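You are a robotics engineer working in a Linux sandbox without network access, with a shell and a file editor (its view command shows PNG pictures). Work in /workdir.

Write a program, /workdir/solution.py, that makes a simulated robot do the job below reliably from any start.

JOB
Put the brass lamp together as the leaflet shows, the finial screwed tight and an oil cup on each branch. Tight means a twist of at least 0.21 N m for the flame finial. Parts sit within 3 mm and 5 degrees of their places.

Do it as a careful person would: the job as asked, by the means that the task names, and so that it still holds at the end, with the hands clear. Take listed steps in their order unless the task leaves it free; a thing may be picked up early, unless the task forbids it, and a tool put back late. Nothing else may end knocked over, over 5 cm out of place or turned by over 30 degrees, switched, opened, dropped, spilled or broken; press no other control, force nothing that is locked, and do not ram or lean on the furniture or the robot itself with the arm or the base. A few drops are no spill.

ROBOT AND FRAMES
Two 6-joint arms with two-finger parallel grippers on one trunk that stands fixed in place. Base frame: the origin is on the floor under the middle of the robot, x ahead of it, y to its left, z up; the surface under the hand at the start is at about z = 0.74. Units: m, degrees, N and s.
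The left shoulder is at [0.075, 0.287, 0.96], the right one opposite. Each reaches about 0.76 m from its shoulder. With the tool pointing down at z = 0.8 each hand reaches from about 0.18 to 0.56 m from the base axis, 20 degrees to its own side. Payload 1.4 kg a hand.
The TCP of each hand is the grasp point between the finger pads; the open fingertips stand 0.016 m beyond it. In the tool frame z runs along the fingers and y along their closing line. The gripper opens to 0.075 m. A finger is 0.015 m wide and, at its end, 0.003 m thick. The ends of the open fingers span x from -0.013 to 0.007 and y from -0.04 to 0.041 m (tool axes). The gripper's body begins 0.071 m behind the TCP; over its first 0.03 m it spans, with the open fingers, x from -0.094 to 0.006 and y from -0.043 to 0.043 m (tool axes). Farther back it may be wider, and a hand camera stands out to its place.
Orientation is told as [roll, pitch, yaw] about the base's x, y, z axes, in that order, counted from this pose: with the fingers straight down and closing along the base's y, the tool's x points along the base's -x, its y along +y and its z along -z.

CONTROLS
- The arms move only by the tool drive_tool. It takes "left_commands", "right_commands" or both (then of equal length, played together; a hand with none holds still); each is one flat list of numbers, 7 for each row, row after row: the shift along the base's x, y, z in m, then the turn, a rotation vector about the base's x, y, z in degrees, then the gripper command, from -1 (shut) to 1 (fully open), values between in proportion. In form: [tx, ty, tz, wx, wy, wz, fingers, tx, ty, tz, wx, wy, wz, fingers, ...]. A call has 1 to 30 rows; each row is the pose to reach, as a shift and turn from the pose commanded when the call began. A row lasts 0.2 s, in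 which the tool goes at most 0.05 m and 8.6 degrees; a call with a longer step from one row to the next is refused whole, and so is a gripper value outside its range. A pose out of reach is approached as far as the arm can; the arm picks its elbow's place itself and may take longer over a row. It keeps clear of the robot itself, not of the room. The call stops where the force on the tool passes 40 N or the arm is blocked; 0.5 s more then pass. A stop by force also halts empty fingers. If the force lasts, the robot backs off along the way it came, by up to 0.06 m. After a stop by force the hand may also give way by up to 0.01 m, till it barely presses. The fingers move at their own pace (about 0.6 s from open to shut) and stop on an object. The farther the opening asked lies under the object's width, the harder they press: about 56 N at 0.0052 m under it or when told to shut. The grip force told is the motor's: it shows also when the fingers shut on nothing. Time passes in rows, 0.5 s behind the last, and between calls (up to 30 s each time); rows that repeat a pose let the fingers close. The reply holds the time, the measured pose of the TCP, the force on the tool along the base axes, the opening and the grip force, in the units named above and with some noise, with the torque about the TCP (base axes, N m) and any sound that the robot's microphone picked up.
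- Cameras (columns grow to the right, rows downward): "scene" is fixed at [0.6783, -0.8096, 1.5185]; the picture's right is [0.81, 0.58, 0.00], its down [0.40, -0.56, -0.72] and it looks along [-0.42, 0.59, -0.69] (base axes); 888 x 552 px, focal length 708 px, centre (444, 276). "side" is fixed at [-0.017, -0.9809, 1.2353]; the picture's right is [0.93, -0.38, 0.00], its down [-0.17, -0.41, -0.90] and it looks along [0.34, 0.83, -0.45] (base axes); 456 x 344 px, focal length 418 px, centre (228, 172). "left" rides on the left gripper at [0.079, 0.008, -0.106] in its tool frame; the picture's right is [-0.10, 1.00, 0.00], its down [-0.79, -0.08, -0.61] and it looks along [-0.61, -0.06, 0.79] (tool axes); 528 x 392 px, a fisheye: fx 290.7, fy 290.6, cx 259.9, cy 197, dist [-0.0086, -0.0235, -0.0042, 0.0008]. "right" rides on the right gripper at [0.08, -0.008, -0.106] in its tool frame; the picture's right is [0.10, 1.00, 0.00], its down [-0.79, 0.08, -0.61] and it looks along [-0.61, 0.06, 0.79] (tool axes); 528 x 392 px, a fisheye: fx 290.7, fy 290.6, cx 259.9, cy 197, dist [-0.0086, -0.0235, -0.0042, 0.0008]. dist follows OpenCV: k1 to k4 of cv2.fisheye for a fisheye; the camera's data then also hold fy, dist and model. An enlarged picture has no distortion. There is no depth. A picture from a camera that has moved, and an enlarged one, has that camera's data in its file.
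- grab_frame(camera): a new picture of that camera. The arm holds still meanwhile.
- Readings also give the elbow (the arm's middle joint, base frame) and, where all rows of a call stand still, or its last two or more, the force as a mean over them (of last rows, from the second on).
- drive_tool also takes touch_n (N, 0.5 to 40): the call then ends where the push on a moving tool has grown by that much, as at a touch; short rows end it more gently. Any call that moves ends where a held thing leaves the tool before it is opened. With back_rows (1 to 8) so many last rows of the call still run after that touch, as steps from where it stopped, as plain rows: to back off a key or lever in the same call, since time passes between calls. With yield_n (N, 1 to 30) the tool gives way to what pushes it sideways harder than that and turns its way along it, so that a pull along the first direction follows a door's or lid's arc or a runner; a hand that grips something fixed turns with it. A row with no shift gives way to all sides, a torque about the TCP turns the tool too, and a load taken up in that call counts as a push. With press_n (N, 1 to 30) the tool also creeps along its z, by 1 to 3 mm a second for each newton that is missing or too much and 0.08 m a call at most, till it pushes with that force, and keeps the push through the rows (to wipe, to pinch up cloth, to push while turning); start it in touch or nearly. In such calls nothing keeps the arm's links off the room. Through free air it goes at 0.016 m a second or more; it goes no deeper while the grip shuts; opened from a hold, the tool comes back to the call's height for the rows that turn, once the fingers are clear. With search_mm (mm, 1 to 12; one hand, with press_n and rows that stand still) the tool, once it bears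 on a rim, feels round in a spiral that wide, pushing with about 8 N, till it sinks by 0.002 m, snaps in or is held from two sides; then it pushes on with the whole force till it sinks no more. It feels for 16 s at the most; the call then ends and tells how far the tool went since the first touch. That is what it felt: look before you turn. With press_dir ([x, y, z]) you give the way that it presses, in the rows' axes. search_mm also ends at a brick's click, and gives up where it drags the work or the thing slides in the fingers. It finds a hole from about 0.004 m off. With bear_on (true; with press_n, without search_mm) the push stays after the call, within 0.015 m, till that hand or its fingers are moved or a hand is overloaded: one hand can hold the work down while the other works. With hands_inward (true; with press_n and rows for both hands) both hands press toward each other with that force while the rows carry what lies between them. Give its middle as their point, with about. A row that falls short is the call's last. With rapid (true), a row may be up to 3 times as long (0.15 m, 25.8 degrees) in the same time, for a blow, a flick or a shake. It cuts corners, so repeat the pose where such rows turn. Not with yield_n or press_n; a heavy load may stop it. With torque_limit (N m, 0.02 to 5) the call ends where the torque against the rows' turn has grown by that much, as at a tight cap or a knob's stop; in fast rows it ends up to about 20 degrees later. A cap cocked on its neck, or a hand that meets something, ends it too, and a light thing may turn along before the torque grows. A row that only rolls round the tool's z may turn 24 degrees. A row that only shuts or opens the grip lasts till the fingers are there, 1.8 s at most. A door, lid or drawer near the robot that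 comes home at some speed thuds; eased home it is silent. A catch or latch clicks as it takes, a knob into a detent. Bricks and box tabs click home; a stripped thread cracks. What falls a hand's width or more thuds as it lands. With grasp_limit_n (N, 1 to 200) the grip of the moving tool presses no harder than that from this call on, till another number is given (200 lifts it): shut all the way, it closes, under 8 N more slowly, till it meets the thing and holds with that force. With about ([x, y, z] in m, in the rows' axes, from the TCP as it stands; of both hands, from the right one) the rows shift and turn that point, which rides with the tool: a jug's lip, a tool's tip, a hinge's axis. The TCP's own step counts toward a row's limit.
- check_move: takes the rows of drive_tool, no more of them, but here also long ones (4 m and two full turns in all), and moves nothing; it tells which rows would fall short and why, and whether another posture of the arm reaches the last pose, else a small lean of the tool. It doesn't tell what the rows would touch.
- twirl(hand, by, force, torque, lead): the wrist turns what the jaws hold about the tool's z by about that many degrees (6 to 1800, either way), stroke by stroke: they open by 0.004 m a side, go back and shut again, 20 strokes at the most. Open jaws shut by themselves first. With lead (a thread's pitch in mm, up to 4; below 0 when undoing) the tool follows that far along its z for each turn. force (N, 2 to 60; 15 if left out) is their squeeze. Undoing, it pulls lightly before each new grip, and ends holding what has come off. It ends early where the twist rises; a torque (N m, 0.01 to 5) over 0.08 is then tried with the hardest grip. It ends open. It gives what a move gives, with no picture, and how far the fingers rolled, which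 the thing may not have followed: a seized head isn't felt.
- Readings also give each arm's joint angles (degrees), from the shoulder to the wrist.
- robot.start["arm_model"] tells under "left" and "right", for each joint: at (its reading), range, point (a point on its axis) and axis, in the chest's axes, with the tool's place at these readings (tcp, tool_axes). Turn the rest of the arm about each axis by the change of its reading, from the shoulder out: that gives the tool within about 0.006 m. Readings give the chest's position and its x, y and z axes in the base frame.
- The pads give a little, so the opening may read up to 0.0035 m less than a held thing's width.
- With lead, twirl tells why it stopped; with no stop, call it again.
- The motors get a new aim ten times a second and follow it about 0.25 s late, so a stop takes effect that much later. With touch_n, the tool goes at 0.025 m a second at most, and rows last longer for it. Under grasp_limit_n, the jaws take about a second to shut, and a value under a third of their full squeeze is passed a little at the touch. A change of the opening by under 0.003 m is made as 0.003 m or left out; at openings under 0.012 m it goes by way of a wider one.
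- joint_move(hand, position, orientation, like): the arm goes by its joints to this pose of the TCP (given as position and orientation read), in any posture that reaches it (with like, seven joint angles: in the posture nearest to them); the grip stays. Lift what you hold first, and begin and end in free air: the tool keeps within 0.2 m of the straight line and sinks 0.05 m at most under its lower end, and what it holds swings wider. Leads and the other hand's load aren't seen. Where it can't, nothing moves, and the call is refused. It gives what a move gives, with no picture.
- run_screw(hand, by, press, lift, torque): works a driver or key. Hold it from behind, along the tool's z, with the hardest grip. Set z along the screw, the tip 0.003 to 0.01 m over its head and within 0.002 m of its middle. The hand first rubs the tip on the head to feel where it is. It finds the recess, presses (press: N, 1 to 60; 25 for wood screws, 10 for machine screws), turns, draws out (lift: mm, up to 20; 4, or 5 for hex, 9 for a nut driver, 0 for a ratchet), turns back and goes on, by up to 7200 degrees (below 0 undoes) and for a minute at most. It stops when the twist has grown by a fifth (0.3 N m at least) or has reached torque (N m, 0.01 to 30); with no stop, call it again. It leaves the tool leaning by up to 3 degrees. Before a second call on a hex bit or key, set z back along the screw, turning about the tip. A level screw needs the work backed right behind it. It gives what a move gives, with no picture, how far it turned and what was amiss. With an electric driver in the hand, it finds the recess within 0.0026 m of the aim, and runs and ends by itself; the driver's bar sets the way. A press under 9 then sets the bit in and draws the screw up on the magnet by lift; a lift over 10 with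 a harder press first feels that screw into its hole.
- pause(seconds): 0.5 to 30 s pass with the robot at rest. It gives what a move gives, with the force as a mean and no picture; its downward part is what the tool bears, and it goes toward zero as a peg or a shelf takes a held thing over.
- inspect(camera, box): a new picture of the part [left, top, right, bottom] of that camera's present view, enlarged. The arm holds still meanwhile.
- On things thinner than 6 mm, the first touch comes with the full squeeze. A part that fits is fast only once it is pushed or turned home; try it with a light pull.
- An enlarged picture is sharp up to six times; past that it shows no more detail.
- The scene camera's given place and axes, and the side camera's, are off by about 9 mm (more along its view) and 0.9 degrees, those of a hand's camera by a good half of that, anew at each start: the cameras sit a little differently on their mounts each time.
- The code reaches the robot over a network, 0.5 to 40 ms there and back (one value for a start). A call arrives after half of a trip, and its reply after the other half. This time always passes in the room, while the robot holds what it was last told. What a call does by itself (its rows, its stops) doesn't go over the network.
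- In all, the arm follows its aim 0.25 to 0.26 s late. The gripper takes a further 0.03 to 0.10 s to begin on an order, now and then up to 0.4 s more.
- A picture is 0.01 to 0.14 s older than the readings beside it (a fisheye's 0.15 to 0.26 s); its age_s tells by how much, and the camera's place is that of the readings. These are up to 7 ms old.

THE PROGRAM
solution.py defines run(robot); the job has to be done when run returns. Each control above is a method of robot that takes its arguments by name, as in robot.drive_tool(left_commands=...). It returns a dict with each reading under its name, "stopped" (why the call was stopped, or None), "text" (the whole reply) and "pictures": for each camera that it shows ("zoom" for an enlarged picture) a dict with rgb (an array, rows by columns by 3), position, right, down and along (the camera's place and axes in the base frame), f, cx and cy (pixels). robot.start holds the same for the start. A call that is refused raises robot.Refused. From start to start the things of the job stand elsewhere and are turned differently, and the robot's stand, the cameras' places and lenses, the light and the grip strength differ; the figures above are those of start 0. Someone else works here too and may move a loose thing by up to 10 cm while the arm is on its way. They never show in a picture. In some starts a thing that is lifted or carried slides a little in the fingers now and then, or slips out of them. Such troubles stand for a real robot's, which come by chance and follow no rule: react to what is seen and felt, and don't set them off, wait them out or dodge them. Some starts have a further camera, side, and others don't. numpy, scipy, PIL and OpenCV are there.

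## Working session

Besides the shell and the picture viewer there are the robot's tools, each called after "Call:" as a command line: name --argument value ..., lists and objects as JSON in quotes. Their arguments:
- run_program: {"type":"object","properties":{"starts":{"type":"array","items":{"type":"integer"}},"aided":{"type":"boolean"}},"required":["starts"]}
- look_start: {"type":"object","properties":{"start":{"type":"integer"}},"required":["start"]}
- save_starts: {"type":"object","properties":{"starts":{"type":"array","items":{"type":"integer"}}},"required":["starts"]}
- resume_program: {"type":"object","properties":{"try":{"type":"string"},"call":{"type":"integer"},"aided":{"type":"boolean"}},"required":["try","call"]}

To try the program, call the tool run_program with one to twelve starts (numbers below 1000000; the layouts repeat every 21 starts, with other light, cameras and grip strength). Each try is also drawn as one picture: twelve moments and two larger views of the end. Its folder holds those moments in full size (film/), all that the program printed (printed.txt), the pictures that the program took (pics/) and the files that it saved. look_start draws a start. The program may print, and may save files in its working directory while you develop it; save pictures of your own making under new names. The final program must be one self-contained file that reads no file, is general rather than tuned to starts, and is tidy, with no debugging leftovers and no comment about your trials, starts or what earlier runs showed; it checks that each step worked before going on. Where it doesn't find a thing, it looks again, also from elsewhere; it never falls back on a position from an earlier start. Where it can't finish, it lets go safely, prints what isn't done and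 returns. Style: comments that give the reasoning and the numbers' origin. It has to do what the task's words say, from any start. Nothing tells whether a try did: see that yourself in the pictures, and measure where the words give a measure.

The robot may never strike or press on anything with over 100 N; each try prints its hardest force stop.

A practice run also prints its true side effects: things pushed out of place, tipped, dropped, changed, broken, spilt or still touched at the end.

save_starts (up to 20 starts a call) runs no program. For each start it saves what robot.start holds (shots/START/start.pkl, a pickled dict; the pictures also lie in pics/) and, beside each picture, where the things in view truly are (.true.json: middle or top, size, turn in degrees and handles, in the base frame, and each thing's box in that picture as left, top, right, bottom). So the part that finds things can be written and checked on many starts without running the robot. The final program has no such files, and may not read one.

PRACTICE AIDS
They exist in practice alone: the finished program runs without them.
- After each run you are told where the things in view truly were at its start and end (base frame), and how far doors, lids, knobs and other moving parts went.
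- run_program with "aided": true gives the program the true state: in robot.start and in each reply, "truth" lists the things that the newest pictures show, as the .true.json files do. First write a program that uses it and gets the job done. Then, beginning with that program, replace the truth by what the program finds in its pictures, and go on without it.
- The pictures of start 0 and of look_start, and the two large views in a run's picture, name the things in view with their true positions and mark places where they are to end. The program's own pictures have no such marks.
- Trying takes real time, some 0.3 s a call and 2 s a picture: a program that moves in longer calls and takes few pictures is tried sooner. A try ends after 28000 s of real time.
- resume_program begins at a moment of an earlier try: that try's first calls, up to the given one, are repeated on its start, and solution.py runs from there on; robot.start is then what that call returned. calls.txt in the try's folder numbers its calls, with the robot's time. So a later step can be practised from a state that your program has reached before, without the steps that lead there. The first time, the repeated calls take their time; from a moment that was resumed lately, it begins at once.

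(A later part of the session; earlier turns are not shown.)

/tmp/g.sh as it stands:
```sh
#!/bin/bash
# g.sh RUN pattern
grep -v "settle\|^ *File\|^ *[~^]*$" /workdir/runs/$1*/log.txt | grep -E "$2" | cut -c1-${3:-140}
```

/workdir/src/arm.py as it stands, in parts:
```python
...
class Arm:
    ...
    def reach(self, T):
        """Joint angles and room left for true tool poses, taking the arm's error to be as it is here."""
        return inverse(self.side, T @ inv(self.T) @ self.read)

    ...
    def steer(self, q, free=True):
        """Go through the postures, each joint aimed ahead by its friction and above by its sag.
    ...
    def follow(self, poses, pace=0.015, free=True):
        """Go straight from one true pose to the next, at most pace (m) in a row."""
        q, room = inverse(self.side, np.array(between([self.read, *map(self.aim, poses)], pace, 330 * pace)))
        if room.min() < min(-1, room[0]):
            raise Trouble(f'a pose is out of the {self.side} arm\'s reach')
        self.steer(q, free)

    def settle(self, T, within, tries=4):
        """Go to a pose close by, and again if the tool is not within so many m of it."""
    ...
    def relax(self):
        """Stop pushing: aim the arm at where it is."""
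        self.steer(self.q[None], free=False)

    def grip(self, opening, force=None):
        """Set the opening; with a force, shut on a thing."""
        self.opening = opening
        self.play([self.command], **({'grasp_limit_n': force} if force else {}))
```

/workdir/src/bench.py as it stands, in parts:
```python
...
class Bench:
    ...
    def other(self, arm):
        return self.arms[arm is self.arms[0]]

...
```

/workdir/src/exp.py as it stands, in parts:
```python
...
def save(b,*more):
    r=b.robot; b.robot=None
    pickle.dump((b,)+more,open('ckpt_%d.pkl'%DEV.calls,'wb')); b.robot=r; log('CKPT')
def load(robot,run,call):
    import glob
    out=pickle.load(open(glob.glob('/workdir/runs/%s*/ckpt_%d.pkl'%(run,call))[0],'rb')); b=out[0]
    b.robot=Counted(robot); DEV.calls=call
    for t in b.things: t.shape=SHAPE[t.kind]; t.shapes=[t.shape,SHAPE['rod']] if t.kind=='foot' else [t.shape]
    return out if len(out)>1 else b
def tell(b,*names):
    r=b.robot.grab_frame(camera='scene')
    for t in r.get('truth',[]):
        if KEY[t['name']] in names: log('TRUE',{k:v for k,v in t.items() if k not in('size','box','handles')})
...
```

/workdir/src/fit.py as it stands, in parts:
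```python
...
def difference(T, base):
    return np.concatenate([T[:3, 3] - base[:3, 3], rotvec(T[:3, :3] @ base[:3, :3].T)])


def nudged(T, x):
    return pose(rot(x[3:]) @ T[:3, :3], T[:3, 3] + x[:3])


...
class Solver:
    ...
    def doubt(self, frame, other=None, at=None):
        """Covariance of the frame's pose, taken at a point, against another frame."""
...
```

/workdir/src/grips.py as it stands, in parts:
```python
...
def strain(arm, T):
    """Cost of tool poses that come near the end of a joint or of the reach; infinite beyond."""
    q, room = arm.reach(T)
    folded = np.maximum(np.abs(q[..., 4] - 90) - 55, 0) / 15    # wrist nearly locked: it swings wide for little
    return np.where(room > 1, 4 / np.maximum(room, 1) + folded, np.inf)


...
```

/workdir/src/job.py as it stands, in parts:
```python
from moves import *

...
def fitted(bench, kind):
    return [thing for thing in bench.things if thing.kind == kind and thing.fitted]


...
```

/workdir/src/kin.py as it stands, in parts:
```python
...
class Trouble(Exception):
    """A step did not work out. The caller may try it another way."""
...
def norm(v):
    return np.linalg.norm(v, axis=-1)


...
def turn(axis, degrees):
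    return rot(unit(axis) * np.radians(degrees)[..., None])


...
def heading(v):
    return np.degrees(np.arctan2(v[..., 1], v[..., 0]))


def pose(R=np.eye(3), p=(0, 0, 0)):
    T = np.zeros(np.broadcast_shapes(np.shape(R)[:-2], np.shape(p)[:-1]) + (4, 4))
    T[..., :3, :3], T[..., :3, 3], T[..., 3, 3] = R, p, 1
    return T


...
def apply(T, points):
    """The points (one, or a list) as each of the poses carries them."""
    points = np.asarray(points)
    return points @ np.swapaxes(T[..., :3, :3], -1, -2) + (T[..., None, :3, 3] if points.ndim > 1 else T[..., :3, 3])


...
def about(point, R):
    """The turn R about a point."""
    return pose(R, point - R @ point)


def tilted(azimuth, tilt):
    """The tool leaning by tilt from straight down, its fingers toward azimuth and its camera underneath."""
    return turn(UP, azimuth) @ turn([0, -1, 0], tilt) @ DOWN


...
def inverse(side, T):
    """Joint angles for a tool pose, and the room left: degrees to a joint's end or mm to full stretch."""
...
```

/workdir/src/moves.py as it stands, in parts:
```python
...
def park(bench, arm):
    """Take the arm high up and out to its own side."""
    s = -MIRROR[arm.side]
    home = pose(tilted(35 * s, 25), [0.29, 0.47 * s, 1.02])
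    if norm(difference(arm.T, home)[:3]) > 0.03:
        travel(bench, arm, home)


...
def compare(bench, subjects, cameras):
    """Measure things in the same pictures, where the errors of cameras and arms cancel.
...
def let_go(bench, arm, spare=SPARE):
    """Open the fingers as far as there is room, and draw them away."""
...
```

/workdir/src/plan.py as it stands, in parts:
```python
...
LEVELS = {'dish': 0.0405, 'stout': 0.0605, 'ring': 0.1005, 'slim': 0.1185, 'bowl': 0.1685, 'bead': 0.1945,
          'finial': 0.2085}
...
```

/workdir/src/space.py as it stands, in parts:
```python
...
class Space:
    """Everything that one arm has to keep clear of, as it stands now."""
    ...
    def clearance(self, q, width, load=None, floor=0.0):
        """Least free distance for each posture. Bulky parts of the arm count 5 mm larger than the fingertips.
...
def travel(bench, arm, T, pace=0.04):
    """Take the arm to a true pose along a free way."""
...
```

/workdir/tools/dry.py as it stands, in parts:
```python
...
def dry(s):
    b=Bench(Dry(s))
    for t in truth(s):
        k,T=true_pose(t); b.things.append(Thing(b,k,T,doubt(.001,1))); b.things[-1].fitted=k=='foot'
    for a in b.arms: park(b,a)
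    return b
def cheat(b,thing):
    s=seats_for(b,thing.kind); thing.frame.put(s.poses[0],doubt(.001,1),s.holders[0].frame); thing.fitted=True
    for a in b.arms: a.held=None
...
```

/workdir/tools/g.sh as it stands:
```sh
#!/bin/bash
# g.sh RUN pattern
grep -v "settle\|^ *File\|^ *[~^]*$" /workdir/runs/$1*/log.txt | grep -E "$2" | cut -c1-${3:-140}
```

Call:
resume_program --try "runs/019_start0" --call 355 --aided true

```text
start 0: the program ran to its end; ended at 510 s after 19 calls; force stops 0; side effects: lp finial is still touched; picture: runs/020_start0/film.png
truly, at the start (base frame, m): lamp foot middle [0.293, -0.113, 0.849], turned 173.0 degrees; drip dish middle [0.48, 0.073, 0.75], turned -162.0 degrees; stout lamp stem middle [0.252, 0.227, 0.76], turned -108.0 degrees; branch ring middle [0.364, 0.075, 0.749], turned 166.0 degrees; slim lamp stem middle [0.486, -0.074, 0.765], turned 49.0 degrees; star oil bowl middle [0.413, 0.248, 0.753], turned -13.0 degrees; lamp bead middle [0.301, 0.322, 0.747], turned 110.0 degrees; lamp branch middle [0.587, -0.21, 0.748], turned -106.0 degrees; small oil cup middle [0.49, -0.145, 0.754], turned -30.0 degrees; lamp branch middle [0.486, -0.243, 0.748], turned -54.0 degrees; small oil cup middle [0.239, -0.256, 0.754], turned 56.0 degrees; lamp branch middle [0.335, -0.224, 0.753], turned 179.0 degrees; small oil cup middle [0.29, -0.555, 0.754], turned 54.0 degrees; lamp branch middle [0.547, -0.363, 0.748], turned -45.0 degrees; small oil cup middle [0.239, -0.427, 0.754], turned -44.0 degrees; flame finial middle [0.514, 0.255, 0.749], turned 170.0 degrees
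truly, at the end (base frame, m): lamp foot middle [0.293, -0.113, 0.849], turned 173.0 degrees; drip dish middle [0.294, -0.114, 0.79], turned 165.0 degrees; stout lamp stem middle [0.293, -0.113, 0.82], turned -110.0 degrees; branch ring middle [0.294, -0.113, 0.849], turned 157.0 degrees; slim lamp stem middle [0.294, -0.114, 0.883], turned -60.0 degrees; star oil bowl middle [0.293, -0.114, 0.921], turned -16.0 degrees; lamp bead middle [0.294, -0.114, 0.941], turned -30.0 degrees; lamp branch middle [0.587, -0.21, 0.748], turned -106.0 degrees; small oil cup middle [0.49, -0.145, 0.754], turned -30.0 degrees; lamp branch middle [0.315, -0.066, 0.864], turned 67.0 degrees; small oil cup middle [0.239, -0.256, 0.754], turned 56.0 degrees; lamp branch middle [0.247, -0.093, 0.864], turned 157.0 degrees; small oil cup middle [0.29, -0.555, 0.754], turned 54.0 degrees; lamp branch middle [0.547, -0.363, 0.748], turned -45.0 degrees; small oil cup middle [0.239, -0.427, 0.754], turned -44.0 degrees; flame finial middle [0.294, -0.116, 0.989], turned 31.0 degrees
crash
```

```bash
cd /workdir; tools/g.sh 020 "." 180 | tail -70
```

```text
 356    sink 9.0 0.0 [-0.2 -0.9 11.4 -0.2 -0.   0.1] [-1.  -0.2 -0.7]
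 357    sink 8.0 0.0 [ 0.3 -1.1 11.4 -0.3 -0.2 -0. ] [ 0.2  0.  -0.2]
 358    sink 7.0 0.0 [ 0.3 -0.5 11.5 -0.6 -0.3  0.1] [-0.4  0.1 -0.3]
 359    sink 7.0 0.0 [-0.2 -0.5 11.4 -0.8 -0.4 -0.1] [-0.3 -0.3 -0.6]
 360    sink 6.0 0.0 [ 0.1 -1.1 11.5 -1.  -0.6 -0.2] [-0.2 -0.3 -0.4]
 361    sink 6.0 0.0 [ 0.3 -0.6 11.6 -1.  -0.6 -0.2] [ 0.  -0.4 -0.4]
 362    sink 5.0 0.0 [ 0.6 -0.1 11.5 -1.2 -0.7 -0. ] [ 0.3 -1.   0.3]
 363    sink 5.0 0.0 [ 0.4 -0.2 11.2 -1.2 -0.7 -0.1] [-0.4  0.   0. ]
 364    sink 4.0 0.0 [ 0.4 -0.2 11.2 -1.3 -0.8 -0.1] [ 0.7  0.  -1. ]
 365    sink 4.0 0.0 [ 0.2 -0.2 11.2 -1.3 -0.8 -0.2] [ 0.2  0.  -0.1]
 366 TRUE {'name': 'flame finial', 'centre': [0.293, -0.114, 0.989], 'yaw': 26.0, 'tilt': 3, 'foot_top_z': [0.958, 1.019]}
 367    sink 4.0 1.5 [ 0.5  0.2 11.4 -1.1 -0.7  0.1] [ 1.3 -0.5  0.7]
 368    sink 1.0 1.0 [ 0.7 -0.3 11.3 -1.7 -1.1 -0.1] [-0.1  0.6  0.2]
 369    sink -2.0 0.0 [ 1.1 -1.  10.9 -2.1 -1.5 -0.2] [-0.8  0.7  0.7]
 370 TRUE {'name': 'flame finial', 'centre': [0.294, -0.116, 0.989], 'yaw': 31.0, 'tilt': 3, 'foot_top_z': [0.958, 1.02]}
 371    fit#1 left finial q 0.86 sur 1 share 0.49 [ 0.   0.1 -0.1] 
 372    fit#2 right finial q 0.69 sur 4 share 0.72 [ 1.7 -0.9  0.2] 
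 372    fit#3 right finial+ q 0.82 sur 1 share 0.68 [ 1.7 -0.9  0.5] 
 373    fit#4 scene finial q 0.98 sur 1 share 0.76 [-1.1 -0.2  0.2] 
 374    fit#5 side finial q 0.89 sur 2 share 0.77 [ 0.4 -0.  -0.1] 
 374 CRASH Traceback (most recent call last):
    try: f(robot)
    tell(b,'finial'); f.look()
    raise Trouble(f'the {self.thing.kind} and its seat are not both to be seen')
kin.Trouble: the finial and its seat are not both to be seen
```

```bash
cd /workdir; cat > solution.py <<'E'
import sys; sys.path.insert(0,'/workdir/src')
from exp import *
@guarded
def run(robot):
    b,f=load(robot,'019',355); arm=f.arm
    park(b,b.other(arm))
    space=Space(b,arm); ax=f.holder.T[:3,3]
    D=np.arange(-180,181,5.); T=np.array([about(ax,turn(UP,d))@f.hand(.011) for d in D]); q,room=arm.reach(T); gap=space.clearance(q,arm.width)
    ok=(room>4)&(gap>.004); lo=hi=36
    while lo>0 and ok[lo-1]: lo-=1
    while hi<72 and ok[hi+1]: hi+=1
    log('arc',D[lo],D[hi],q[lo],q[hi])
    base=f.place.copy(); fix=np.zeros(6)
    def hand(d,h): f.place=base@pose(turn(UP,d)); return f.hand(h)
    arm.follow([hand(d,.015) for d in np.linspace(0,D[hi],8)])
    arm.settle(hand(D[hi],.0135),.0008)
    log('off',f.off()*[1e3,1e3,1e3,57,57,57])
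    def go(d0,d1,h):
        arm.follow([nudged(hand(d,h),fix) for d in np.linspace(d0,d1,4)],.01,free=False)
        e=f.off(); fix[[0,1,3,4]]-=.6*e[[0,1,3,4]]
        log('go',d1,h*1000,e*[1e3,1e3,1e3,57,57,57],arm.force,b.robot.last[arm.side+'_ft_torque'])
    d=D[hi]
    for h in (.009,.006,.003): go(d,d,h)
    while d>D[lo]:
        n=max(d-15,D[lo]); go(d,n,.003); d=n
    tell(b,'finial')
    save(b,f)
    f.arm.relax(); f.arm.grip(.045)
    tell(b,'finial')
E
```

```text
(no output)
```

Call:
resume_program --try "runs/019_start0" --call 355 --aided true

```text
start 0: the program ran to its end; ended at 517 s after 17 calls; force stops 0; side effects: none; picture: runs/021_start0/film.png
truly, at the start (base frame, m): lamp foot middle [0.293, -0.113, 0.849], turned 173.0 degrees; drip dish middle [0.48, 0.073, 0.75], turned -162.0 degrees; stout lamp stem middle [0.252, 0.227, 0.76], turned -108.0 degrees; branch ring middle [0.364, 0.075, 0.749], turned 166.0 degrees; slim lamp stem middle [0.486, -0.074, 0.765], turned 49.0 degrees; star oil bowl middle [0.413, 0.248, 0.753], turned -13.0 degrees; lamp bead middle [0.301, 0.322, 0.747], turned 110.0 degrees; lamp branch middle [0.587, -0.21, 0.748], turned -106.0 degrees; small oil cup middle [0.49, -0.145, 0.754], turned -30.0 degrees; lamp branch middle [0.486, -0.243, 0.748], turned -54.0 degrees; small oil cup middle [0.239, -0.256, 0.754], turned 56.0 degrees; lamp branch middle [0.335, -0.224, 0.753], turned 179.0 degrees; small oil cup middle [0.29, -0.555, 0.754], turned 54.0 degrees; lamp branch middle [0.547, -0.363, 0.748], turned -45.0 degrees; small oil cup middle [0.239, -0.427, 0.754], turned -44.0 degrees; flame finial middle [0.514, 0.255, 0.749], turned 170.0 degrees
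truly, at the end (base frame, m): lamp foot middle [0.293, -0.114, 0.849], turned 173.0 degrees; drip dish middle [0.293, -0.114, 0.79], turned 165.0 degrees; stout lamp stem middle [0.293, -0.114, 0.82], turned -109.0 degrees; branch ring middle [0.293, -0.114, 0.849], turned 157.0 degrees; slim lamp stem middle [0.293, -0.114, 0.883], turned -60.0 degrees; star oil bowl middle [0.293, -0.114, 0.921], turned -16.0 degrees; lamp bead middle [0.293, -0.114, 0.941], turned -29.0 degrees; lamp branch middle [0.587, -0.21, 0.748], turned -106.0 degrees; small oil cup middle [0.49, -0.145, 0.754], turned -30.0 degrees; lamp branch middle [0.313, -0.067, 0.864], turned 67.0 degrees; small oil cup middle [0.239, -0.256, 0.754], turned 56.0 degrees; lamp branch middle [0.246, -0.093, 0.864], turned 157.0 degrees; small oil cup middle [0.29, -0.555, 0.754], turned 54.0 degrees; lamp branch middle [0.547, -0.363, 0.748], turned -45.0 degrees; small oil cup middle [0.239, -0.427, 0.754], turned -44.0 degrees; flame finial middle [0.293, -0.114, 0.985], turned -17.0 degrees
```

```bash
cd /workdir; tools/g.sh 021 "." 180 | tail -70
```

```text
 356 arc -50.0 35.0 [ 40.5  46.5  63.3  75.   11.3 -91.9] [ 66.5   7.1 137.5 -42.7 109.7   7.1]
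 359 off [ 0.4  0.2 13.9  0.1 -0.   0.1]
 360 go 35.0 9.0 [ 0.9 -0.4 11.3 -0.4 -0.2  0.2] [ 0.6 -0.4 -0.1] [0.01, 0.02, 0.02]
 361 go 35.0 6.0 [ 0.7  1.1  7.9  0.3 -0.4  0.1] [ 0.6 -0.1  0.4] [0.11, -0.1, -0.02]
 362 go 35.0 3.0 [ 1.5  1.4  7.6  0.2 -0.5  0.5] [-0.9  1.   2.2] [0.26, -0.04, 0.06]
 363 go 20.0 3.0 [ 0.   0.5  7.8 -0.3 -0.7  0.5] [-4.4  7.1  2.2] [0.2, -0.09, 0.08]
 364 go 5.0 3.0 [-1.7  0.5  8.2 -0.3 -0.3 -0.5] [-2.8  7.1  2.5] [0.16, -0.18, 0.03]
 365 go -10.0 3.0 [-1.4  1.   8.8 -0.6  0.  -1.1] [-2.4  7.9  1.9] [0.11, -0.3, 0.03]
 366 go -25.0 3.0 [-1.   1.4 10.6 -0.6  0.3 -1.4] [-3.2  6.6 -0.2] [-0.2, -0.28, -0.02]
 367 go -40.0 3.0 [-1.   1.1 12.9 -1.   0.9 -0.9] [-2.8  7.4  0.7] [-0.29, -0.32, -0.01]
 368 go -50.0 3.0 [ 0.3 -1.2 16.2  0.3  0.9 -0. ] [-6.9  7.7  0.1] [-0.43, -0.27, -0.02]
 369 TRUE {'name': 'flame finial', 'centre': [0.294, -0.116, 0.986], 'yaw': -17.0, 'tilt': 1, 'foot_top_z': [0.955, 1.016]}
 369 CKPT
 372 TRUE {'name': 'flame finial', 'centre': [0.293, -0.114, 0.985], 'yaw': -17.0, 'tilt': 0, 'foot_top_z': [0.955, 1.015]}
```

```bash
cd /workdir/tools; cat > t9.py <<'E'
from dry import *
DEV.on=False
for s in range(21):
    b=dry(s)
    for kind in ['dish','stout','ring','slim']+['branch']*4+['bowl','bead']: cheat(b,[t for t in b.things if t.kind==kind and not t.fitted][0])
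    foot=fitted(b,'foot')[0]; p=foot.T[:3,3]+[0,0,.2085+.009]
    out=[]
    for tilt in (0,10,20,30,45,60,75,90,105):
        best=(0,'')
        for arm in b.arms:
            A=np.arange(-360,360,5.); R=tilted(A,tilt); T=pose(R,p-R@[0,0,.008]); q,room=arm.reach(T)
            ok=(room>5)&(abs(q[:,4]-90)<60)
            ok[ok]=Space(b,arm,other=False).clearance(q[ok],.04)>.003
            run=m=0
            for i,o in enumerate(ok):
                run=run+1 if o and (i==0 or abs(q[i]-q[i-1]).max()<25) else 0; m=max(m,run)
            best=max(best,(m*5,arm.side[0]))
        out.append('%3d%1s'%best)
    print('%2d'%s,foot.T[:2,3]*100,'%.2f'%min(norm((p-SHOULDER[a])[:2]) for a in SIDES),*out)
E
python3 t9.py
```

```text
 0 [ 29.3 -11.3] 0.30 240r 230r 215r 200r 175r 115l  70l  70l   0r
 1 [50.1  3.8] 0.51   0r   0r   0r 115l 140l 145l 100r  90r   0r
 2 [45.  9.] 0.44   0r 120l 155l 160l 160l 155l  95r  85r   0r
 3 [ 38.8 -10.6] 0.38 100r 230r 195r 185r 170r 160r  95l  85l   0r
 4 [48.5  4.2] 0.50   0r   0r  90l 130l 145l 145l  95r  90r   0r
 5 [52.8  6.5] 0.52   0r   0r   0r 100l 135l 140l 100r  90r   0r
 6 [ 45. -11.] 0.43  10r 145r 165r 165r 160r 155r 100l  90l   0r
 7 [45.1  4.6] 0.47   0r   0r 135l 150l 155l 150l  95r  85r   0r
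 8 [48.6 -2.8] 0.51   0r   0r  60r 120r 140r 145r 100l  90r   0r
 9 [ 35. -11.] 0.35 240r 230r 210r 190r 175r 160r  95l  85l   0r
10 [49.9 -4.4] 0.51   0r   0r  45r 125r 145r 145r 100l  90l   0r
11 [45.6  3.3] 0.48   0r   0r 120l 145l 150l 150l  95r  85r   0r
12 [45.1  1.3] 0.49   0r   0r 110l 140l 150l 150l  95r  85r   0r
13 [48.9 -4.2] 0.50   0r   0r  80r 130r 145r 150r 100l  90l   0r
14 [45. -1.] 0.49   0r   0r 110r 140r 150r 150r  95r  85r   0r
15 [45.  9.] 0.44   0r 120l 155l 160l 160l 155l  95r  85r   0r
16 [ 45. -11.] 0.43  10r 145r 165r 165r 160r 155r 100l  90l   0r
17 [52.6  0.9] 0.55   0r   0r   0r  55l 120l 135l 100r  90r   0r
18 [49.7  4.6] 0.51   0r   0r  65l 125l 145l 145l 100r  90r   0r
19 [ 45. -29.] 0.39  75r 225r 190r 180r 170r 160r  85r  95l  90l
20 [47.8 -5.2] 0.49   0r   0r 110r 135r 150r 150r  95r  85r   0r
```

```bash
cd /workdir; cat > src/turns.py <<'E'
from moves import *


# --- Turning things round the rod ----------------------------------------------------------------------------

def stretch(good):
    """First and last place of the longest unbroken run of true values."""
    ends = np.flatnonzero(np.diff(np.r_[0, good, 0])).reshape(-1, 2)
    return ends[np.argmax(ends[:, 1] - ends[:, 0])] - [0, 1] if len(ends) else (0, 0)


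class Spanner:
    """The hand as a spanner for the finial.

    The rod's top is mostly too high and too far for the hand to stand over it and twirl, so the hand leans,
    takes the finial by its round base and swings round the rod, stroke by stroke."""
    OPEN, PAD, PINCH = 0.044, np.array([0, 0, 0.008]), 0.006

    def __init__(self, bench, finial, foot):
        self.bench, self.finial, self.foot = bench, finial, foot
        choices = []
        for arm in bench.arms:
            azimuths = heading(foot.T[:3, 3] - SHOULDER[arm.side]) + np.arange(90, -91, -5.0)
            space = Space(bench, arm, [finial], other=False)
            for self.tilt in (30, 40, 50, 60, 70):
                T = self.hand(azimuths, self.height())
                cost = strain(arm, T)
                good = cost < 0.8
                good[good] = space.clearance(arm.reach(T[good])[0], self.OPEN) > 0.004
                first, last = stretch(good)
                spare = max(last - first - 24, 0) // 2
                arc = slice(first + spare, last - spare + 1)
                choices.append((cost[arc].mean() + self.tilt / 300 - len(azimuths[arc]) / 12, self.tilt, azimuths[arc], arm))
        _, self.tilt, arc, self.arm = min(choices, key=lambda choice: choice[0])
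        if len(arc) < 8:
            raise Trouble('no room to turn the finial')
        self.stations = np.linspace(arc[0], arc[-1], 5)
        self.errors = np.zeros((5, 6))
        log('spanner', self.arm.side, self.tilt, self.stations)  # DEV

    def height(self):
        return self.finial.frame.local[2, 3]

    def hand(self, azimuth, height):
        R = tilted(azimuth, self.tilt)
        return pose(R, apply(self.foot.T, [0, 0, height + self.PINCH]) - R @ self.PAD)

    def look(self, cameras=()):
        subjects = [(t, t.shape) for t in self.bench.things if t.kind in ('bead', 'finial')]
        return compare(self.bench, subjects, [self.arm.side, *cameras]).max(0)

    def rehearse(self):
        """Go once round the arc with open fingers, and note at each station how the arm's reading errs."""
        bench, arm = self.bench, self.arm
        park(bench, bench.other(arm))
        arm.grip(self.OPEN)
        T = self.hand(self.stations[-1], self.height())
        travel(bench, arm, T @ pose(p=[0, 0, -0.06]))
        self.look()
        arm.follow([self.hand(self.stations[-1], self.height()) @ pose(p=[0, 0, -0.02])])
        self.look()
        for k in range(4, -1, -1):
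            arm.follow([self.hand(a, self.height()) for a in np.linspace(self.stations[min(k + 1, 4)], self.stations[k], 4)])
            if self.look()[1] < 1:
                raise Trouble('the finial is not on the rod')
            self.errors[k] = difference(arm.read, arm.T)
            log('station', self.errors[k] * [1e3, 1e3, 1e3, 57, 57, 57], difference(arm.T, self.hand(self.stations[k], self.height())) * [1e3, 1e3, 1e3, 57, 57, 57])  # DEV

    def swing(self, start, end, heights, free):
        count = int(abs(end - start) / 6) + 2
        azimuths, heights = np.linspace(start, end, count), np.linspace(*heights, count)
        errors = np.array([np.interp(-azimuths, -self.stations, e) for e in self.errors.T]).T
        reads = np.array([nudged(self.hand(a, h), e) for a, h, e in zip(azimuths, heights, errors)])
        self.arm.steer(inverse(self.arm.side, reads[1:])[0], free)
        return difference(self.arm.read, reads[-1])
E
sed -i 's/^from moves import \*/from turns import */' src/job.py
cat > solution.py <<'E'
import sys; sys.path.insert(0,'/workdir/src')
from exp import *
U=np.array([1e3,1e3,1e3,57,57,57])
@guarded
def run(robot):
    b,f=load(robot,'021',369); arm=f.arm; fin=f.thing; foot=f.holder
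    fin.frame.put(pose(turn(UP,heading(fin.T[:3,0])),apply(foot.T,[0,0,.215])),doubt([.0005,.0005,.002],[1,1,10]),foot.frame)
    let_go(b,arm)
    s=Spanner(b,fin,foot); s.rehearse(); arm=s.arm; A=s.stations
    save(b,s)
    for n in range(22):
        h=s.height()
        if h<LEVELS['finial']+.0012: break
        arm.grip(0,12); w=arm.width
        e=s.swing(A[0],A[-1],(h,h-.0005),False); log('stroke',w*1e3,e*U,arm.force,b.robot.last[arm.side+'_ft_torque'])
        arm.grip(s.OPEN)
        s.swing(A[-1],A[0],(h,h),True)
        y=heading(fin.T[:3,0])+A[-1]-A[0]
        fin.frame.put(pose(turn(UP,y),fin.T[:3,3]-[0,0,.0005]),doubt([.0003,.0003,.0006],[.5,.5,12]),foot.frame)
        log(s.look(),s.height()*1e3,(heading(fin.T[:3,0])-y+180)%360-180)
        tell(b,'finial'); save(b,s)
E
```

```text
(no output)
```

Call:
resume_program --try "runs/021_start0" --call 369 --aided true

```text
start 0: the program ran to its end; ended at 780 s after 120 calls; force stops 0; side effects: none; picture: runs/022_start0/film.png
truly, at the start (base frame, m): lamp foot middle [0.293, -0.113, 0.849], turned 173.0 degrees; drip dish middle [0.48, 0.073, 0.75], turned -162.0 degrees; stout lamp stem middle [0.252, 0.227, 0.76], turned -108.0 degrees; branch ring middle [0.364, 0.075, 0.749], turned 166.0 degrees; slim lamp stem middle [0.486, -0.074, 0.765], turned 49.0 degrees; star oil bowl middle [0.413, 0.248, 0.753], turned -13.0 degrees; lamp bead middle [0.301, 0.322, 0.747], turned 110.0 degrees; lamp branch middle [0.587, -0.21, 0.748], turned -106.0 degrees; small oil cup middle [0.49, -0.145, 0.754], turned -30.0 degrees; lamp branch middle [0.486, -0.243, 0.748], turned -54.0 degrees; small oil cup middle [0.239, -0.256, 0.754], turned 56.0 degrees; lamp branch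 middle [0.335, -0.224, 0.753], turned 179.0 degrees; small oil cup middle [0.29, -0.555, 0.754], turned 54.0 degrees; lamp branch middle [0.547, -0.363, 0.748], turned -45.0 degrees; small oil cup middle [0.239, -0.427, 0.754], turned -44.0 degrees; flame finial middle [0.514, 0.255, 0.749], turned 170.0 degrees
truly, at the end (base frame, m): lamp foot middle [0.293, -0.114, 0.849], turned 173.0 degrees; drip dish middle [0.293, -0.114, 0.79], turned 165.0 degrees; stout lamp stem middle [0.293, -0.114, 0.82], turned -110.0 degrees; branch ring middle [0.293, -0.114, 0.849], turned 156.0 degrees; slim lamp stem middle [0.293, -0.114, 0.883], turned -61.0 degrees; star oil bowl middle [0.293, -0.114, 0.921], turned -16.0 degrees; lamp bead middle [0.293, -0.114, 0.941], turned 117.0 degrees; lamp branch middle [0.587, -0.21, 0.748], turned -106.0 degrees; small oil cup middle [0.49, -0.145, 0.754], turned -30.0 degrees; lamp branch middle [0.314, -0.067, 0.864], turned 66.0 degrees; small oil cup middle [0.239, -0.256, 0.754], turned 56.0 degrees; lamp branch middle [0.246, -0.093, 0.864], turned 156.0 degrees; small oil cup middle [0.29, -0.555, 0.754], turned 54.0 degrees; lamp branch middle [0.547, -0.363, 0.748], turned -45.0 degrees; small oil cup middle [0.239, -0.427, 0.754], turned -44.0 degrees; flame finial middle [0.293, -0.114, 0.978], turned 90.0 degrees
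```

```bash
cd /workdir; tools/g.sh 022 "." 150 | grep -v "bead q [01].[789]\|bead q 1" | sed "s/'name': 'flame finial', //; s/, 'foot_top_z.*//" | tail -90
```

```text
 385    fit#12 left finial q 0.92 sur 1 share 0.82 [ 0.4  0.  -0.2] 
 385 station [ 4.9  5.  -0.3  0.7  1.  -1.7] [ 0.1  0.5  1.5 -0.5 -0.2 -0.1]
 387    fit#14 left finial q 0.89 sur 2 share 0.82 [ 0.7 -0.1 -0.4] 
 387 station [ 4.4  7.2  0.2  0.9  1.5 -1.4] [-0.1  0.5  1.1 -0.5 -0.4 -0. ]
 387 CKPT
 389 stroke 24.0 [-0.1  0.9  0.6  1.2  0.3  0.5] [-1.1  2.2 -0.3] [0.0, -0.02, 0.03]
 392    fit#16 left finial q 0.95 sur 0 share 0.80 [ 0.5  0.  -0.3] 
 392 [1 1] 216.17 -0.21
 393 TRUE {'centre': [0.293, -0.114, 0.985], 'yaw': -142.0, 'tilt': 0
 393 CKPT
 395 stroke 25.0 [ 0.4  1.7 -0.5  1.   0.1  0.3] [-1.9  1.1  0.5] [-0.02, -0.05, 0.06]
 398    fit#18 left finial q 0.94 sur 0 share 0.81 [ 0.3 -0.  -0.1] 
 398 [1 1] 215.67 -4.77
 399 TRUE {'centre': [0.293, -0.114, 0.984], 'yaw': 91.0, 'tilt': 0
 399 CKPT
 401 stroke 29.7 [0.3 1.9 0.8 0.5 0.4 0.3] [-1.7  1.   0.3] [0.04, 0.07, 0.02]
 404    fit#20 left finial q 0.92 sur 0 share 0.80 [0.2 0.  0.1] 
 404 [1 1] 215.31 3.85
 405 TRUE {'centre': [0.293, -0.114, 0.984], 'yaw': -33.0, 'tilt': 0
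 405 CKPT
 407 stroke 25.3 [-0.7 -0.6  0.   0.4  0.6  0.1] [-0.7  0.9 -1. ] [0.07, 0.0, 0.01]
 410    fit#22 left finial q 0.95 sur 2 share 0.80 [0.3 0.  0. ] 
 410 [1 1] 214.9 14.38
 411 TRUE {'centre': [0.293, -0.114, 0.983], 'yaw': -144.0, 'tilt': 0
 411 CKPT
 413 stroke 25.0 [0.2 1.  0.6 0.7 0.3 0.1] [-1.6  0.9  0.2] [0.05, -0.02, 0.03]
 416    fit#24 left finial q 0.94 sur 0 share 0.81 [ 0.3  0.  -0.1] 
 416 [1 1] 214.4 -3.9
 417 TRUE {'centre': [0.293, -0.114, 0.983], 'yaw': 90.0, 'tilt': 0
 417 CKPT
 419 stroke 29.7 [0.1 1.8 0.3 0.9 0.3 0.7] [-1.   2.3  0.5] [-0.02, 0.03, 0.03]
 422    fit#26 left finial q 0.92 sur 0 share 0.80 [ 0.1 -0.   0.1] 
 422 [1 1] 214.02 3.62
 423 TRUE {'centre': [0.293, -0.114, 0.983], 'yaw': -33.0, 'tilt': 0
 423 CKPT
 425 stroke 25.5 [-0.4  0.3 -1.6  0.6  0.6  0.2] [-1.1 -0.3  0.5] [-0.06, 0.02, 0.02]
 428    fit#28 left finial q 0.95 sur 3 share 0.80 [ 0.3  0.4 -0.1] 
 428 [1 1] 213.52 16.34
 429 TRUE {'centre': [0.293, -0.114, 0.982], 'yaw': -143.0, 'tilt': 0
 429 CKPT
 431 stroke 25.0 [-0.1  0.9  0.1  0.9  0.3  0.4] [-1.7  0.8 -0.2] [0.07, 0.01, 0.05]
 434    fit#30 left finial q 0.94 sur 0 share 0.81 [ 0.2  0.1 -0.1] 
 434 [1 1] 212.94 -4.42
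 435 TRUE {'centre': [0.293, -0.114, 0.982], 'yaw': 90.0, 'tilt': 0
 435 CKPT
 437 stroke 29.7 [ 0.3  2.1 -0.2  1.1  0.4  0.3] [-1.8  1.4 -0.3] [-0.06, -0.12, 0.03]
 440    fit#32 left finial q 0.92 sur 0 share 0.80 [0.  0.  0.2] 
 440 [1 1] 212.6 3.34
 441 TRUE {'centre': [0.293, -0.114, 0.981], 'yaw': -33.0, 'tilt': 0
 441 CKPT
 443 stroke 25.5 [-0.9 -0.6 -0.3  0.6  0.7  0.4] [-1.   0.5 -0.8] [0.03, 0.07, 0.01]
 446    fit#34 left finial q 0.78 sur 0 share 0.78 [ 0.2 -0.1  0.1] 
 446 [1 1] 212.25 -2.48
 447 TRUE {'centre': [0.293, -0.114, 0.981], 'yaw': -142.0, 'tilt': 0
 447 CKPT
 449 stroke 25.0 [-0.2  0.6 -0.   0.9  0.7  0.4] [-1.4  1.3 -0.2] [0.02, 0.02, -0.01]
 452    fit#36 left finial q 0.94 sur 1 share 0.79 [ 0.1 -0.1  0.1] 
 452 [1 1] 211.82 7.88
 453 TRUE {'centre': [0.293, -0.114, 0.98], 'yaw': 90.0, 'tilt': 0
 453 CKPT
 455 stroke 29.7 [-0.1  0.9  0.2  1.1  0.3  0.3] [-1.3  0.6  0. ] [0.03, 0.02, -0.01]
 458    fit#38 left finial q 0.93 sur 1 share 0.80 [ 0.1 -0.   0.1] 
 458 [1 1] 211.41 9.03
 459 TRUE {'centre': [0.293, -0.114, 0.98], 'yaw': -34.0, 'tilt': 0
 459 CKPT
 461 stroke 25.3 [-1.  -0.7  0.8  0.3  0.7 -0.1] [-1.5  1.1  0.1] [-0.05, -0.03, 0.02]
 464    fit#40 left finial q 0.76 sur 0 share 0.81 [0.1 0.1 0.1] 
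 464 [1 1] 211.04 -1.61
 465 TRUE {'centre': [0.293, -0.114, 0.98], 'yaw': -143.0, 'tilt': 0
 465 CKPT
 467 stroke 25.0 [-0.3  0.8  1.1  0.6  0.6  0.3] [-1.6  0.8 -0.1] [0.02, 0.04, 0.0]
 470    fit#42 left finial q 0.94 sur 2 share 0.80 [-0.  -0.3 -0.1] 
 470 [1 1] 210.45 8.19
 471 TRUE {'centre': [0.293, -0.114, 0.979], 'yaw': 91.0, 'tilt': 0
 471 CKPT
 473 stroke 29.7 [-0.1  1.2  0.7  0.9  0.4  0.3] [-1.   0.8  0.7] [-0.03, -0.05, -0.02]
 476    fit#44 left finial q 0.93 sur 1 share 0.81 [ 0.1 -0.1  0.1] 
 476 [1 1] 210.06 8.85
 477 TRUE {'centre': [0.293, -0.114, 0.979], 'yaw': -33.0, 'tilt': 0
 477 CKPT
 479 stroke 25.5 [-0.7 -0.7  2.1  0.6  0.4  0.1] [-1.8  1.9 -0.2] [-0.04, -0.01, 0.01]
 482    fit#46 left finial q 0.75 sur 0 share 0.78 [ 0.1 -0.   0.2] 
 482 [1 1] 209.73 -2.23
 483 TRUE {'centre': [0.293, -0.114, 0.978], 'yaw': -143.0, 'tilt': 0
 483 CKPT
 485 stroke 25.3 [-0.1  1.   2.7  0.5  0.7  0.3] [ 0.5 -0.9  0.3] [0.02, 0.0, 0.03]
 488    fit#48 left finial q 0.93 sur 1 share 0.78 [-0.   0.1  0. ] 
 488 [1 1] 209.26 7.56
 489 TRUE {'centre': [0.293, -0.114, 0.978], 'yaw': 90.0, 'tilt': 0
 489 CKPT
```

```bash
cd /workdir; sed -i 's/OPEN, PAD, PINCH = 0.044, np.array(\[0, 0, 0.008\]), 0.006/OPEN, PAD, PINCH = 0.044, np.array([0, 0, 0.010]), 0.009/' src/turns.py
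cat > solution.py <<'E'
import sys; sys.path.insert(0,'/workdir/src')
from exp import *
U=np.array([1e3,1e3,1e3,57,57,57])
@guarded
def run(robot):
    b,s=load(robot,'022',489); arm=s.arm; A=s.stations; fin=s.finial; foot=s.foot
    log(s.tilt,A)
    h=s.height(); s.swing(A[0]-3,A[0],(h,h),True)
    for n in range(2):
        arm.grip(0,200); log('w',arm.width*1e3,b.robot.last[arm.side+'_finger_force'])
        for a in np.arange(A[0],A[-1]+1,-6):
            e=s.swing(a,a-6,(h,h),False); r=b.robot.last; log(round(a-6),e*U,arm.force,r[arm.side+'_ft_torque'])
            if abs(r[arm.side+'_ft_torque'][2])>1.2: break
        tell(b,'finial','foot','ring')
        arm.relax(); arm.grip(s.OPEN); save(b,s)
        s.swing(a-6,A[0],(h,h),True)
        fin.frame.put(pose(turn(UP,heading(fin.T[:3,0])+a-6-A[0]),fin.T[:3,3]),doubt([.0003,.0003,.0006],[.5,.5,12]),foot.frame)
        log(s.look(),s.height()*1e3); save(b,s)
E
```

```text
(no output)
```

Call:
resume_program --try "runs/022_start0" --call 489 --aided true

```text
start 0: the program ran to its end; ended at 856 s after 55 calls; force stops 0; side effects: none; picture: runs/023_start0/film.png
truly, at the start (base frame, m): lamp foot middle [0.293, -0.113, 0.849], turned 173.0 degrees; drip dish middle [0.48, 0.073, 0.75], turned -162.0 degrees; stout lamp stem middle [0.252, 0.227, 0.76], turned -108.0 degrees; branch ring middle [0.364, 0.075, 0.749], turned 166.0 degrees; slim lamp stem middle [0.486, -0.074, 0.765], turned 49.0 degrees; star oil bowl middle [0.413, 0.248, 0.753], turned -13.0 degrees; lamp bead middle [0.301, 0.322, 0.747], turned 110.0 degrees; lamp branch middle [0.587, -0.21, 0.748], turned -106.0 degrees; small oil cup middle [0.49, -0.145, 0.754], turned -30.0 degrees; lamp branch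 middle [0.486, -0.243, 0.748], turned -54.0 degrees; small oil cup middle [0.239, -0.256, 0.754], turned 56.0 degrees; lamp branch middle [0.335, -0.224, 0.753], turned 179.0 degrees; small oil cup middle [0.29, -0.555, 0.754], turned 54.0 degrees; lamp branch middle [0.547, -0.363, 0.748], turned -45.0 degrees; small oil cup middle [0.239, -0.427, 0.754], turned -44.0 degrees; flame finial middle [0.514, 0.255, 0.749], turned 170.0 degrees
truly, at the end (base frame, m): lamp foot middle [0.305, -0.108, 0.849], turned 101.0 degrees; drip dish middle [0.304, -0.108, 0.79], turned 92.0 degrees; stout lamp stem middle [0.304, -0.107, 0.82], turned 177.0 degrees; branch ring middle [0.305, -0.107, 0.849], turned 83.0 degrees; slim lamp stem middle [0.304, -0.108, 0.883], turned -134.0 degrees; star oil bowl middle [0.304, -0.107, 0.921], turned -90.0 degrees; lamp bead middle [0.304, -0.108, 0.941], turned 43.0 degrees; lamp branch middle [0.587, -0.21, 0.748], turned -106.0 degrees; small oil cup middle [0.49, -0.145, 0.754], turned -30.0 degrees; lamp branch middle [0.355, -0.114, 0.864], turned -7.0 degrees; small oil cup middle [0.239, -0.256, 0.754], turned 56.0 degrees; lamp branch middle [0.31, -0.056, 0.864], turned 83.0 degrees; small oil cup middle [0.29, -0.555, 0.754], turned 54.0 degrees; lamp branch middle [0.547, -0.363, 0.748], turned -45.0 degrees; small oil cup middle [0.239, -0.427, 0.754], turned -44.0 degrees; flame finial middle [0.305, -0.108, 0.978], turned -70.0 degrees
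```

```bash
cd /workdir; tools/g.sh 023 "." 150 | grep -v "bead q [01].[789]\|bead q 1" | sed "s/, 'foot_top_z.*//" | tail -70
```

```text
 489 40 [   4.4  -26.9  -58.1  -89.4 -120.6]
 491 w 29.7 55.6
 492 -2 [ 0.4 -0.2  0.3 -0.1 -0.4  0.1] [ 1.  -1.6  1.4] [0.0, 0.0, -0.01]
 493 -8 [ 0.7 -0.2  0.2 -0.2 -0.4  0.1] [ 0.1 -2.4  0.7] [0.09, 0.03, -0.01]
 494 -14 [ 0.5 -0.3  0.1 -0.3 -0.4  0.8] [-0.3 -1.   0.4] [-0.02, 0.02, 0.08]
 495 -20 [ 0.5 -0.4  0.4 -0.3 -0.1  1. ] [ 0.2 -5.2  1.5] [-0.06, -0.17, 0.21]
 496 -26 [ 0.2 -0.6  0.1 -0.4  0.1  1.1] [-0.6 -1.1  0.5] [-0.17, 0.02, 0.1]
 497 -32 [ 0.2 -0.6 -0.  -0.4  0.2  1.7] [-1.1  0.3  1.5] [-0.25, -0.04, 0.16]
 498 -38 [-0.3 -0.6  0.  -0.3  0.4  1.7] [-1.5  0.   1.5] [-0.3, 0.06, 0.18]
 499 -44 [-0.2 -0.3  0.1 -0.4  0.6  1.5] [-0.6 -0.8  1.2] [-0.12, 0.05, 0.19]
 500 -50 [-0.4 -0.2  0.  -0.4  0.8  2. ] [-2.1  1.3  2.5] [-0.32, 0.02, 0.31]
 501 -56 [-0.3  0.5  0.2 -0.1  0.9  2.8] [-0.7 -1.4  0.8] [-0.01, 0.14, 0.39]
 502 -62 [-0.5  0.5 -0.1  0.1  1.2  3. ] [-2.8  1.2  0.7] [-0.17, 0.0, 0.48]
 503 -68 [-0.9  0.1 -0.3 -0.1  1.4  2.8] [-1.9  1.2  1.2] [-0.14, 0.16, 0.45]
 504 -74 [-0.9  0.3 -0.1  0.1  1.6  3.3] [-2.4 -1.  -0.1] [0.11, 0.11, 0.6]
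 505 -80 [-0.7  0.9 -0.   0.5  1.9  4.1] [-3.  -0.1  0.4] [0.06, 0.13, 0.72]
 506 -86 [-0.8  0.6  0.   0.4  2.2  3.8] [-2.  -0.7 -0.3] [0.08, 0.33, 0.61]
 507 -92 [-0.6 -0.5  0.1  0.5  2.2  3.3] [-1.9 -0.2  0.2] [0.06, 0.14, 0.64]
 508 -98 [-0.5 -0.4  0.1  0.5  1.7  2.5] [-0.5 -0.1 -0.3] [0.06, 0.27, 0.31]
 509 -104 [-0.6  1.2  0.   1.1  1.3  1.9] [-1.4  0.9 -0.2] [-0.02, 0.06, 0.26]
 510 -110 [-1.6  1.9  0.2  1.2  0.7  0.7] [ 1.9 -1.5  1.1] [0.03, -0.05, 0.04]
 511 -116 [0.1 3.9 0.1 1.1 1.2 1. ] [ 1.4  0.2 -0.6] [0.29, 0.63, -0.11]
 512 -122 [0.6 4.5 0.2 1.8 1.3 2.2] [-0.5  2.2 -0.2] [0.12, 0.08, 0.26]
 513 TRUE {'name': 'lamp foot', 'centre': [0.293, -0.114, 0.849], 'yaw': 173.0, 'tilt': 0
 513 TRUE {'name': 'branch ring', 'centre': [0.293, -0.114, 0.849], 'yaw': 156.0, 'tilt': 0
 513 TRUE {'name': 'flame finial', 'centre': [0.293, -0.114, 0.978], 'yaw': 16.0, 'tilt': 0
 515 CKPT
 517    fit#2 left finial q 0.67 sur 4 share 0.76 [ 0.5  0.2 -0.2] 
 517    fit#3 left finial+ q 0.66 sur 4 share 0.73 [ 0.8  0.2 -0.3] REJECTED
 517    fit#4 left finial+ q 0.71 sur 3 share 0.74 [ 2.8  0.2 -0.6] REJECTED
 517 [1 1] 209.21
 517 CKPT
 518 w 24.5 55.9
 519 -2 [ 0.9  0.2 -0.2  0.  -0.3 -0.2] [ 0.4 -1.6  0.2] [-0.07, -0.05, -0.09]
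 520 -8 [ 0.5 -0.1 -0.3 -0.3 -0.2  1.1] [-0.2 -2.2  0.9] [0.1, 0.04, 0.19]
 521 -14 [ 1.6 -0.2 -1.  -1.1 -0.3  2.7] [-0.4 -2.2  1. ] [-0.09, 0.12, 0.46]
 522 -20 [ 2.  -0.5 -0.6 -1.1 -0.1  2.8] [-0.6 -1.1  0.3] [-0.11, 0.12, 0.48]
 523 -26 [ 2.7 -1.5 -0.7 -1.  -0.3  2.7] [-0.8 -1.   0.9] [-0.02, 0.06, 0.39]
 524 -32 [ 3.4 -2.  -0.9 -1.2 -0.2  2.9] [ 0.6 -2.1  0.4] [-0.09, 0.05, 0.44]
 525 -38 [ 2.9 -1.8 -1.1 -1.4  0.1  3.5] [-0.3 -2.5  0.4] [-0.13, -0.07, 0.55]
 526 -44 [ 2.   0.1 -0.9 -1.   0.4  4.4] [-0.8 -1.9  0.1] [-0.28, -0.03, 0.64]
 527 -50 [ 2.4  1.6 -1.  -0.5  0.8  4.7] [-1.6 -0.1  0.9] [-0.38, -0.1, 0.7]
 528 -56 [ 3.1  1.9 -0.9 -0.2  1.   5.1] [-0.9  1.3  0.7] [-0.36, 0.0, 0.7]
 529 -62 [ 3.9  2.2 -0.8 -0.2  1.1  5.6] [ 0.4 -1.2  0.9] [-0.25, 0.06, 0.82]
 530 -68 [ 4.5  2.9 -0.9 -0.1  1.1  4.9] [-0.5  0.9 -0.3] [-0.2, 0.12, 0.67]
 531 -74 [ 6.1  4.  -1.2  0.2  1.2  5.2] [-1.3  2.1 -0.5] [-0.14, 0.14, 0.75]
 532 -80 [ 7.4  3.5 -1.1  0.5  1.2  5.8] [0.1 0.3 1.5] [0.09, 0.37, 0.73]
 533 -86 [ 5.8  2.6 -1.   0.7  1.2  4.5] [-0.2  1.6 -0.8] [-0.21, 0.23, 0.6]
 534 -92 [ 5.8  2.9 -1.   0.9  1.1  4.8] [-0.4  1.   0. ] [-0.02, 0.39, 0.62]
 535 -98 [ 7.1  3.3 -1.2  1.3  1.   5. ] [-0.1  0.4 -0.2] [0.21, 0.37, 0.6]
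 536 -104 [ 4.5  2.4 -0.9  1.2  0.9  3.9] [-1.2  1.3 -0.2] [-0.14, 0.03, 0.61]
 537 -110 [ 6.7  2.3 -1.1  1.6  0.7  4.2] [-1.6  2.  -0.8] [-0.22, 0.08, 0.75]
 538 -116 [ 4.7  2.3 -0.8  1.5  0.6  3.1] [-0.3  0.3 -0.2] [0.35, 0.18, 0.43]
 539 -122 [ 6.2  2.  -0.8  1.6  0.5  3.3] [-1.3  0.7 -0.7] [0.35, 0.13, 0.45]
 540 TRUE {'name': 'lamp foot', 'centre': [0.304, -0.108, 0.849], 'yaw': 101.0, 'tilt': 0
 540 TRUE {'name': 'branch ring', 'centre': [0.304, -0.108, 0.849], 'yaw': 84.0, 'tilt': 0
 540 TRUE {'name': 'flame finial', 'centre': [0.304, -0.108, 0.978], 'yaw': -70.0, 'tilt': 0
 542 CKPT
 544    fit#5 left bead q 0.45 sur 5 share 0.50 [1.5 1.5 1.6] REJECTED
 544    fit#6 left bead+ q 0.75 sur 11 share 0.50 [1.7 4.7 2.9] 
 544    fit#7 left bead+ q 0.82 sur 5 share 0.37 [7.4 6.4 0.4] 
 544    fit#8 left finial q 0.81 sur 5 share 0.85 [2.3 2.6 0.3] 
 544 [1 1] 209.48
 544 CKPT
```

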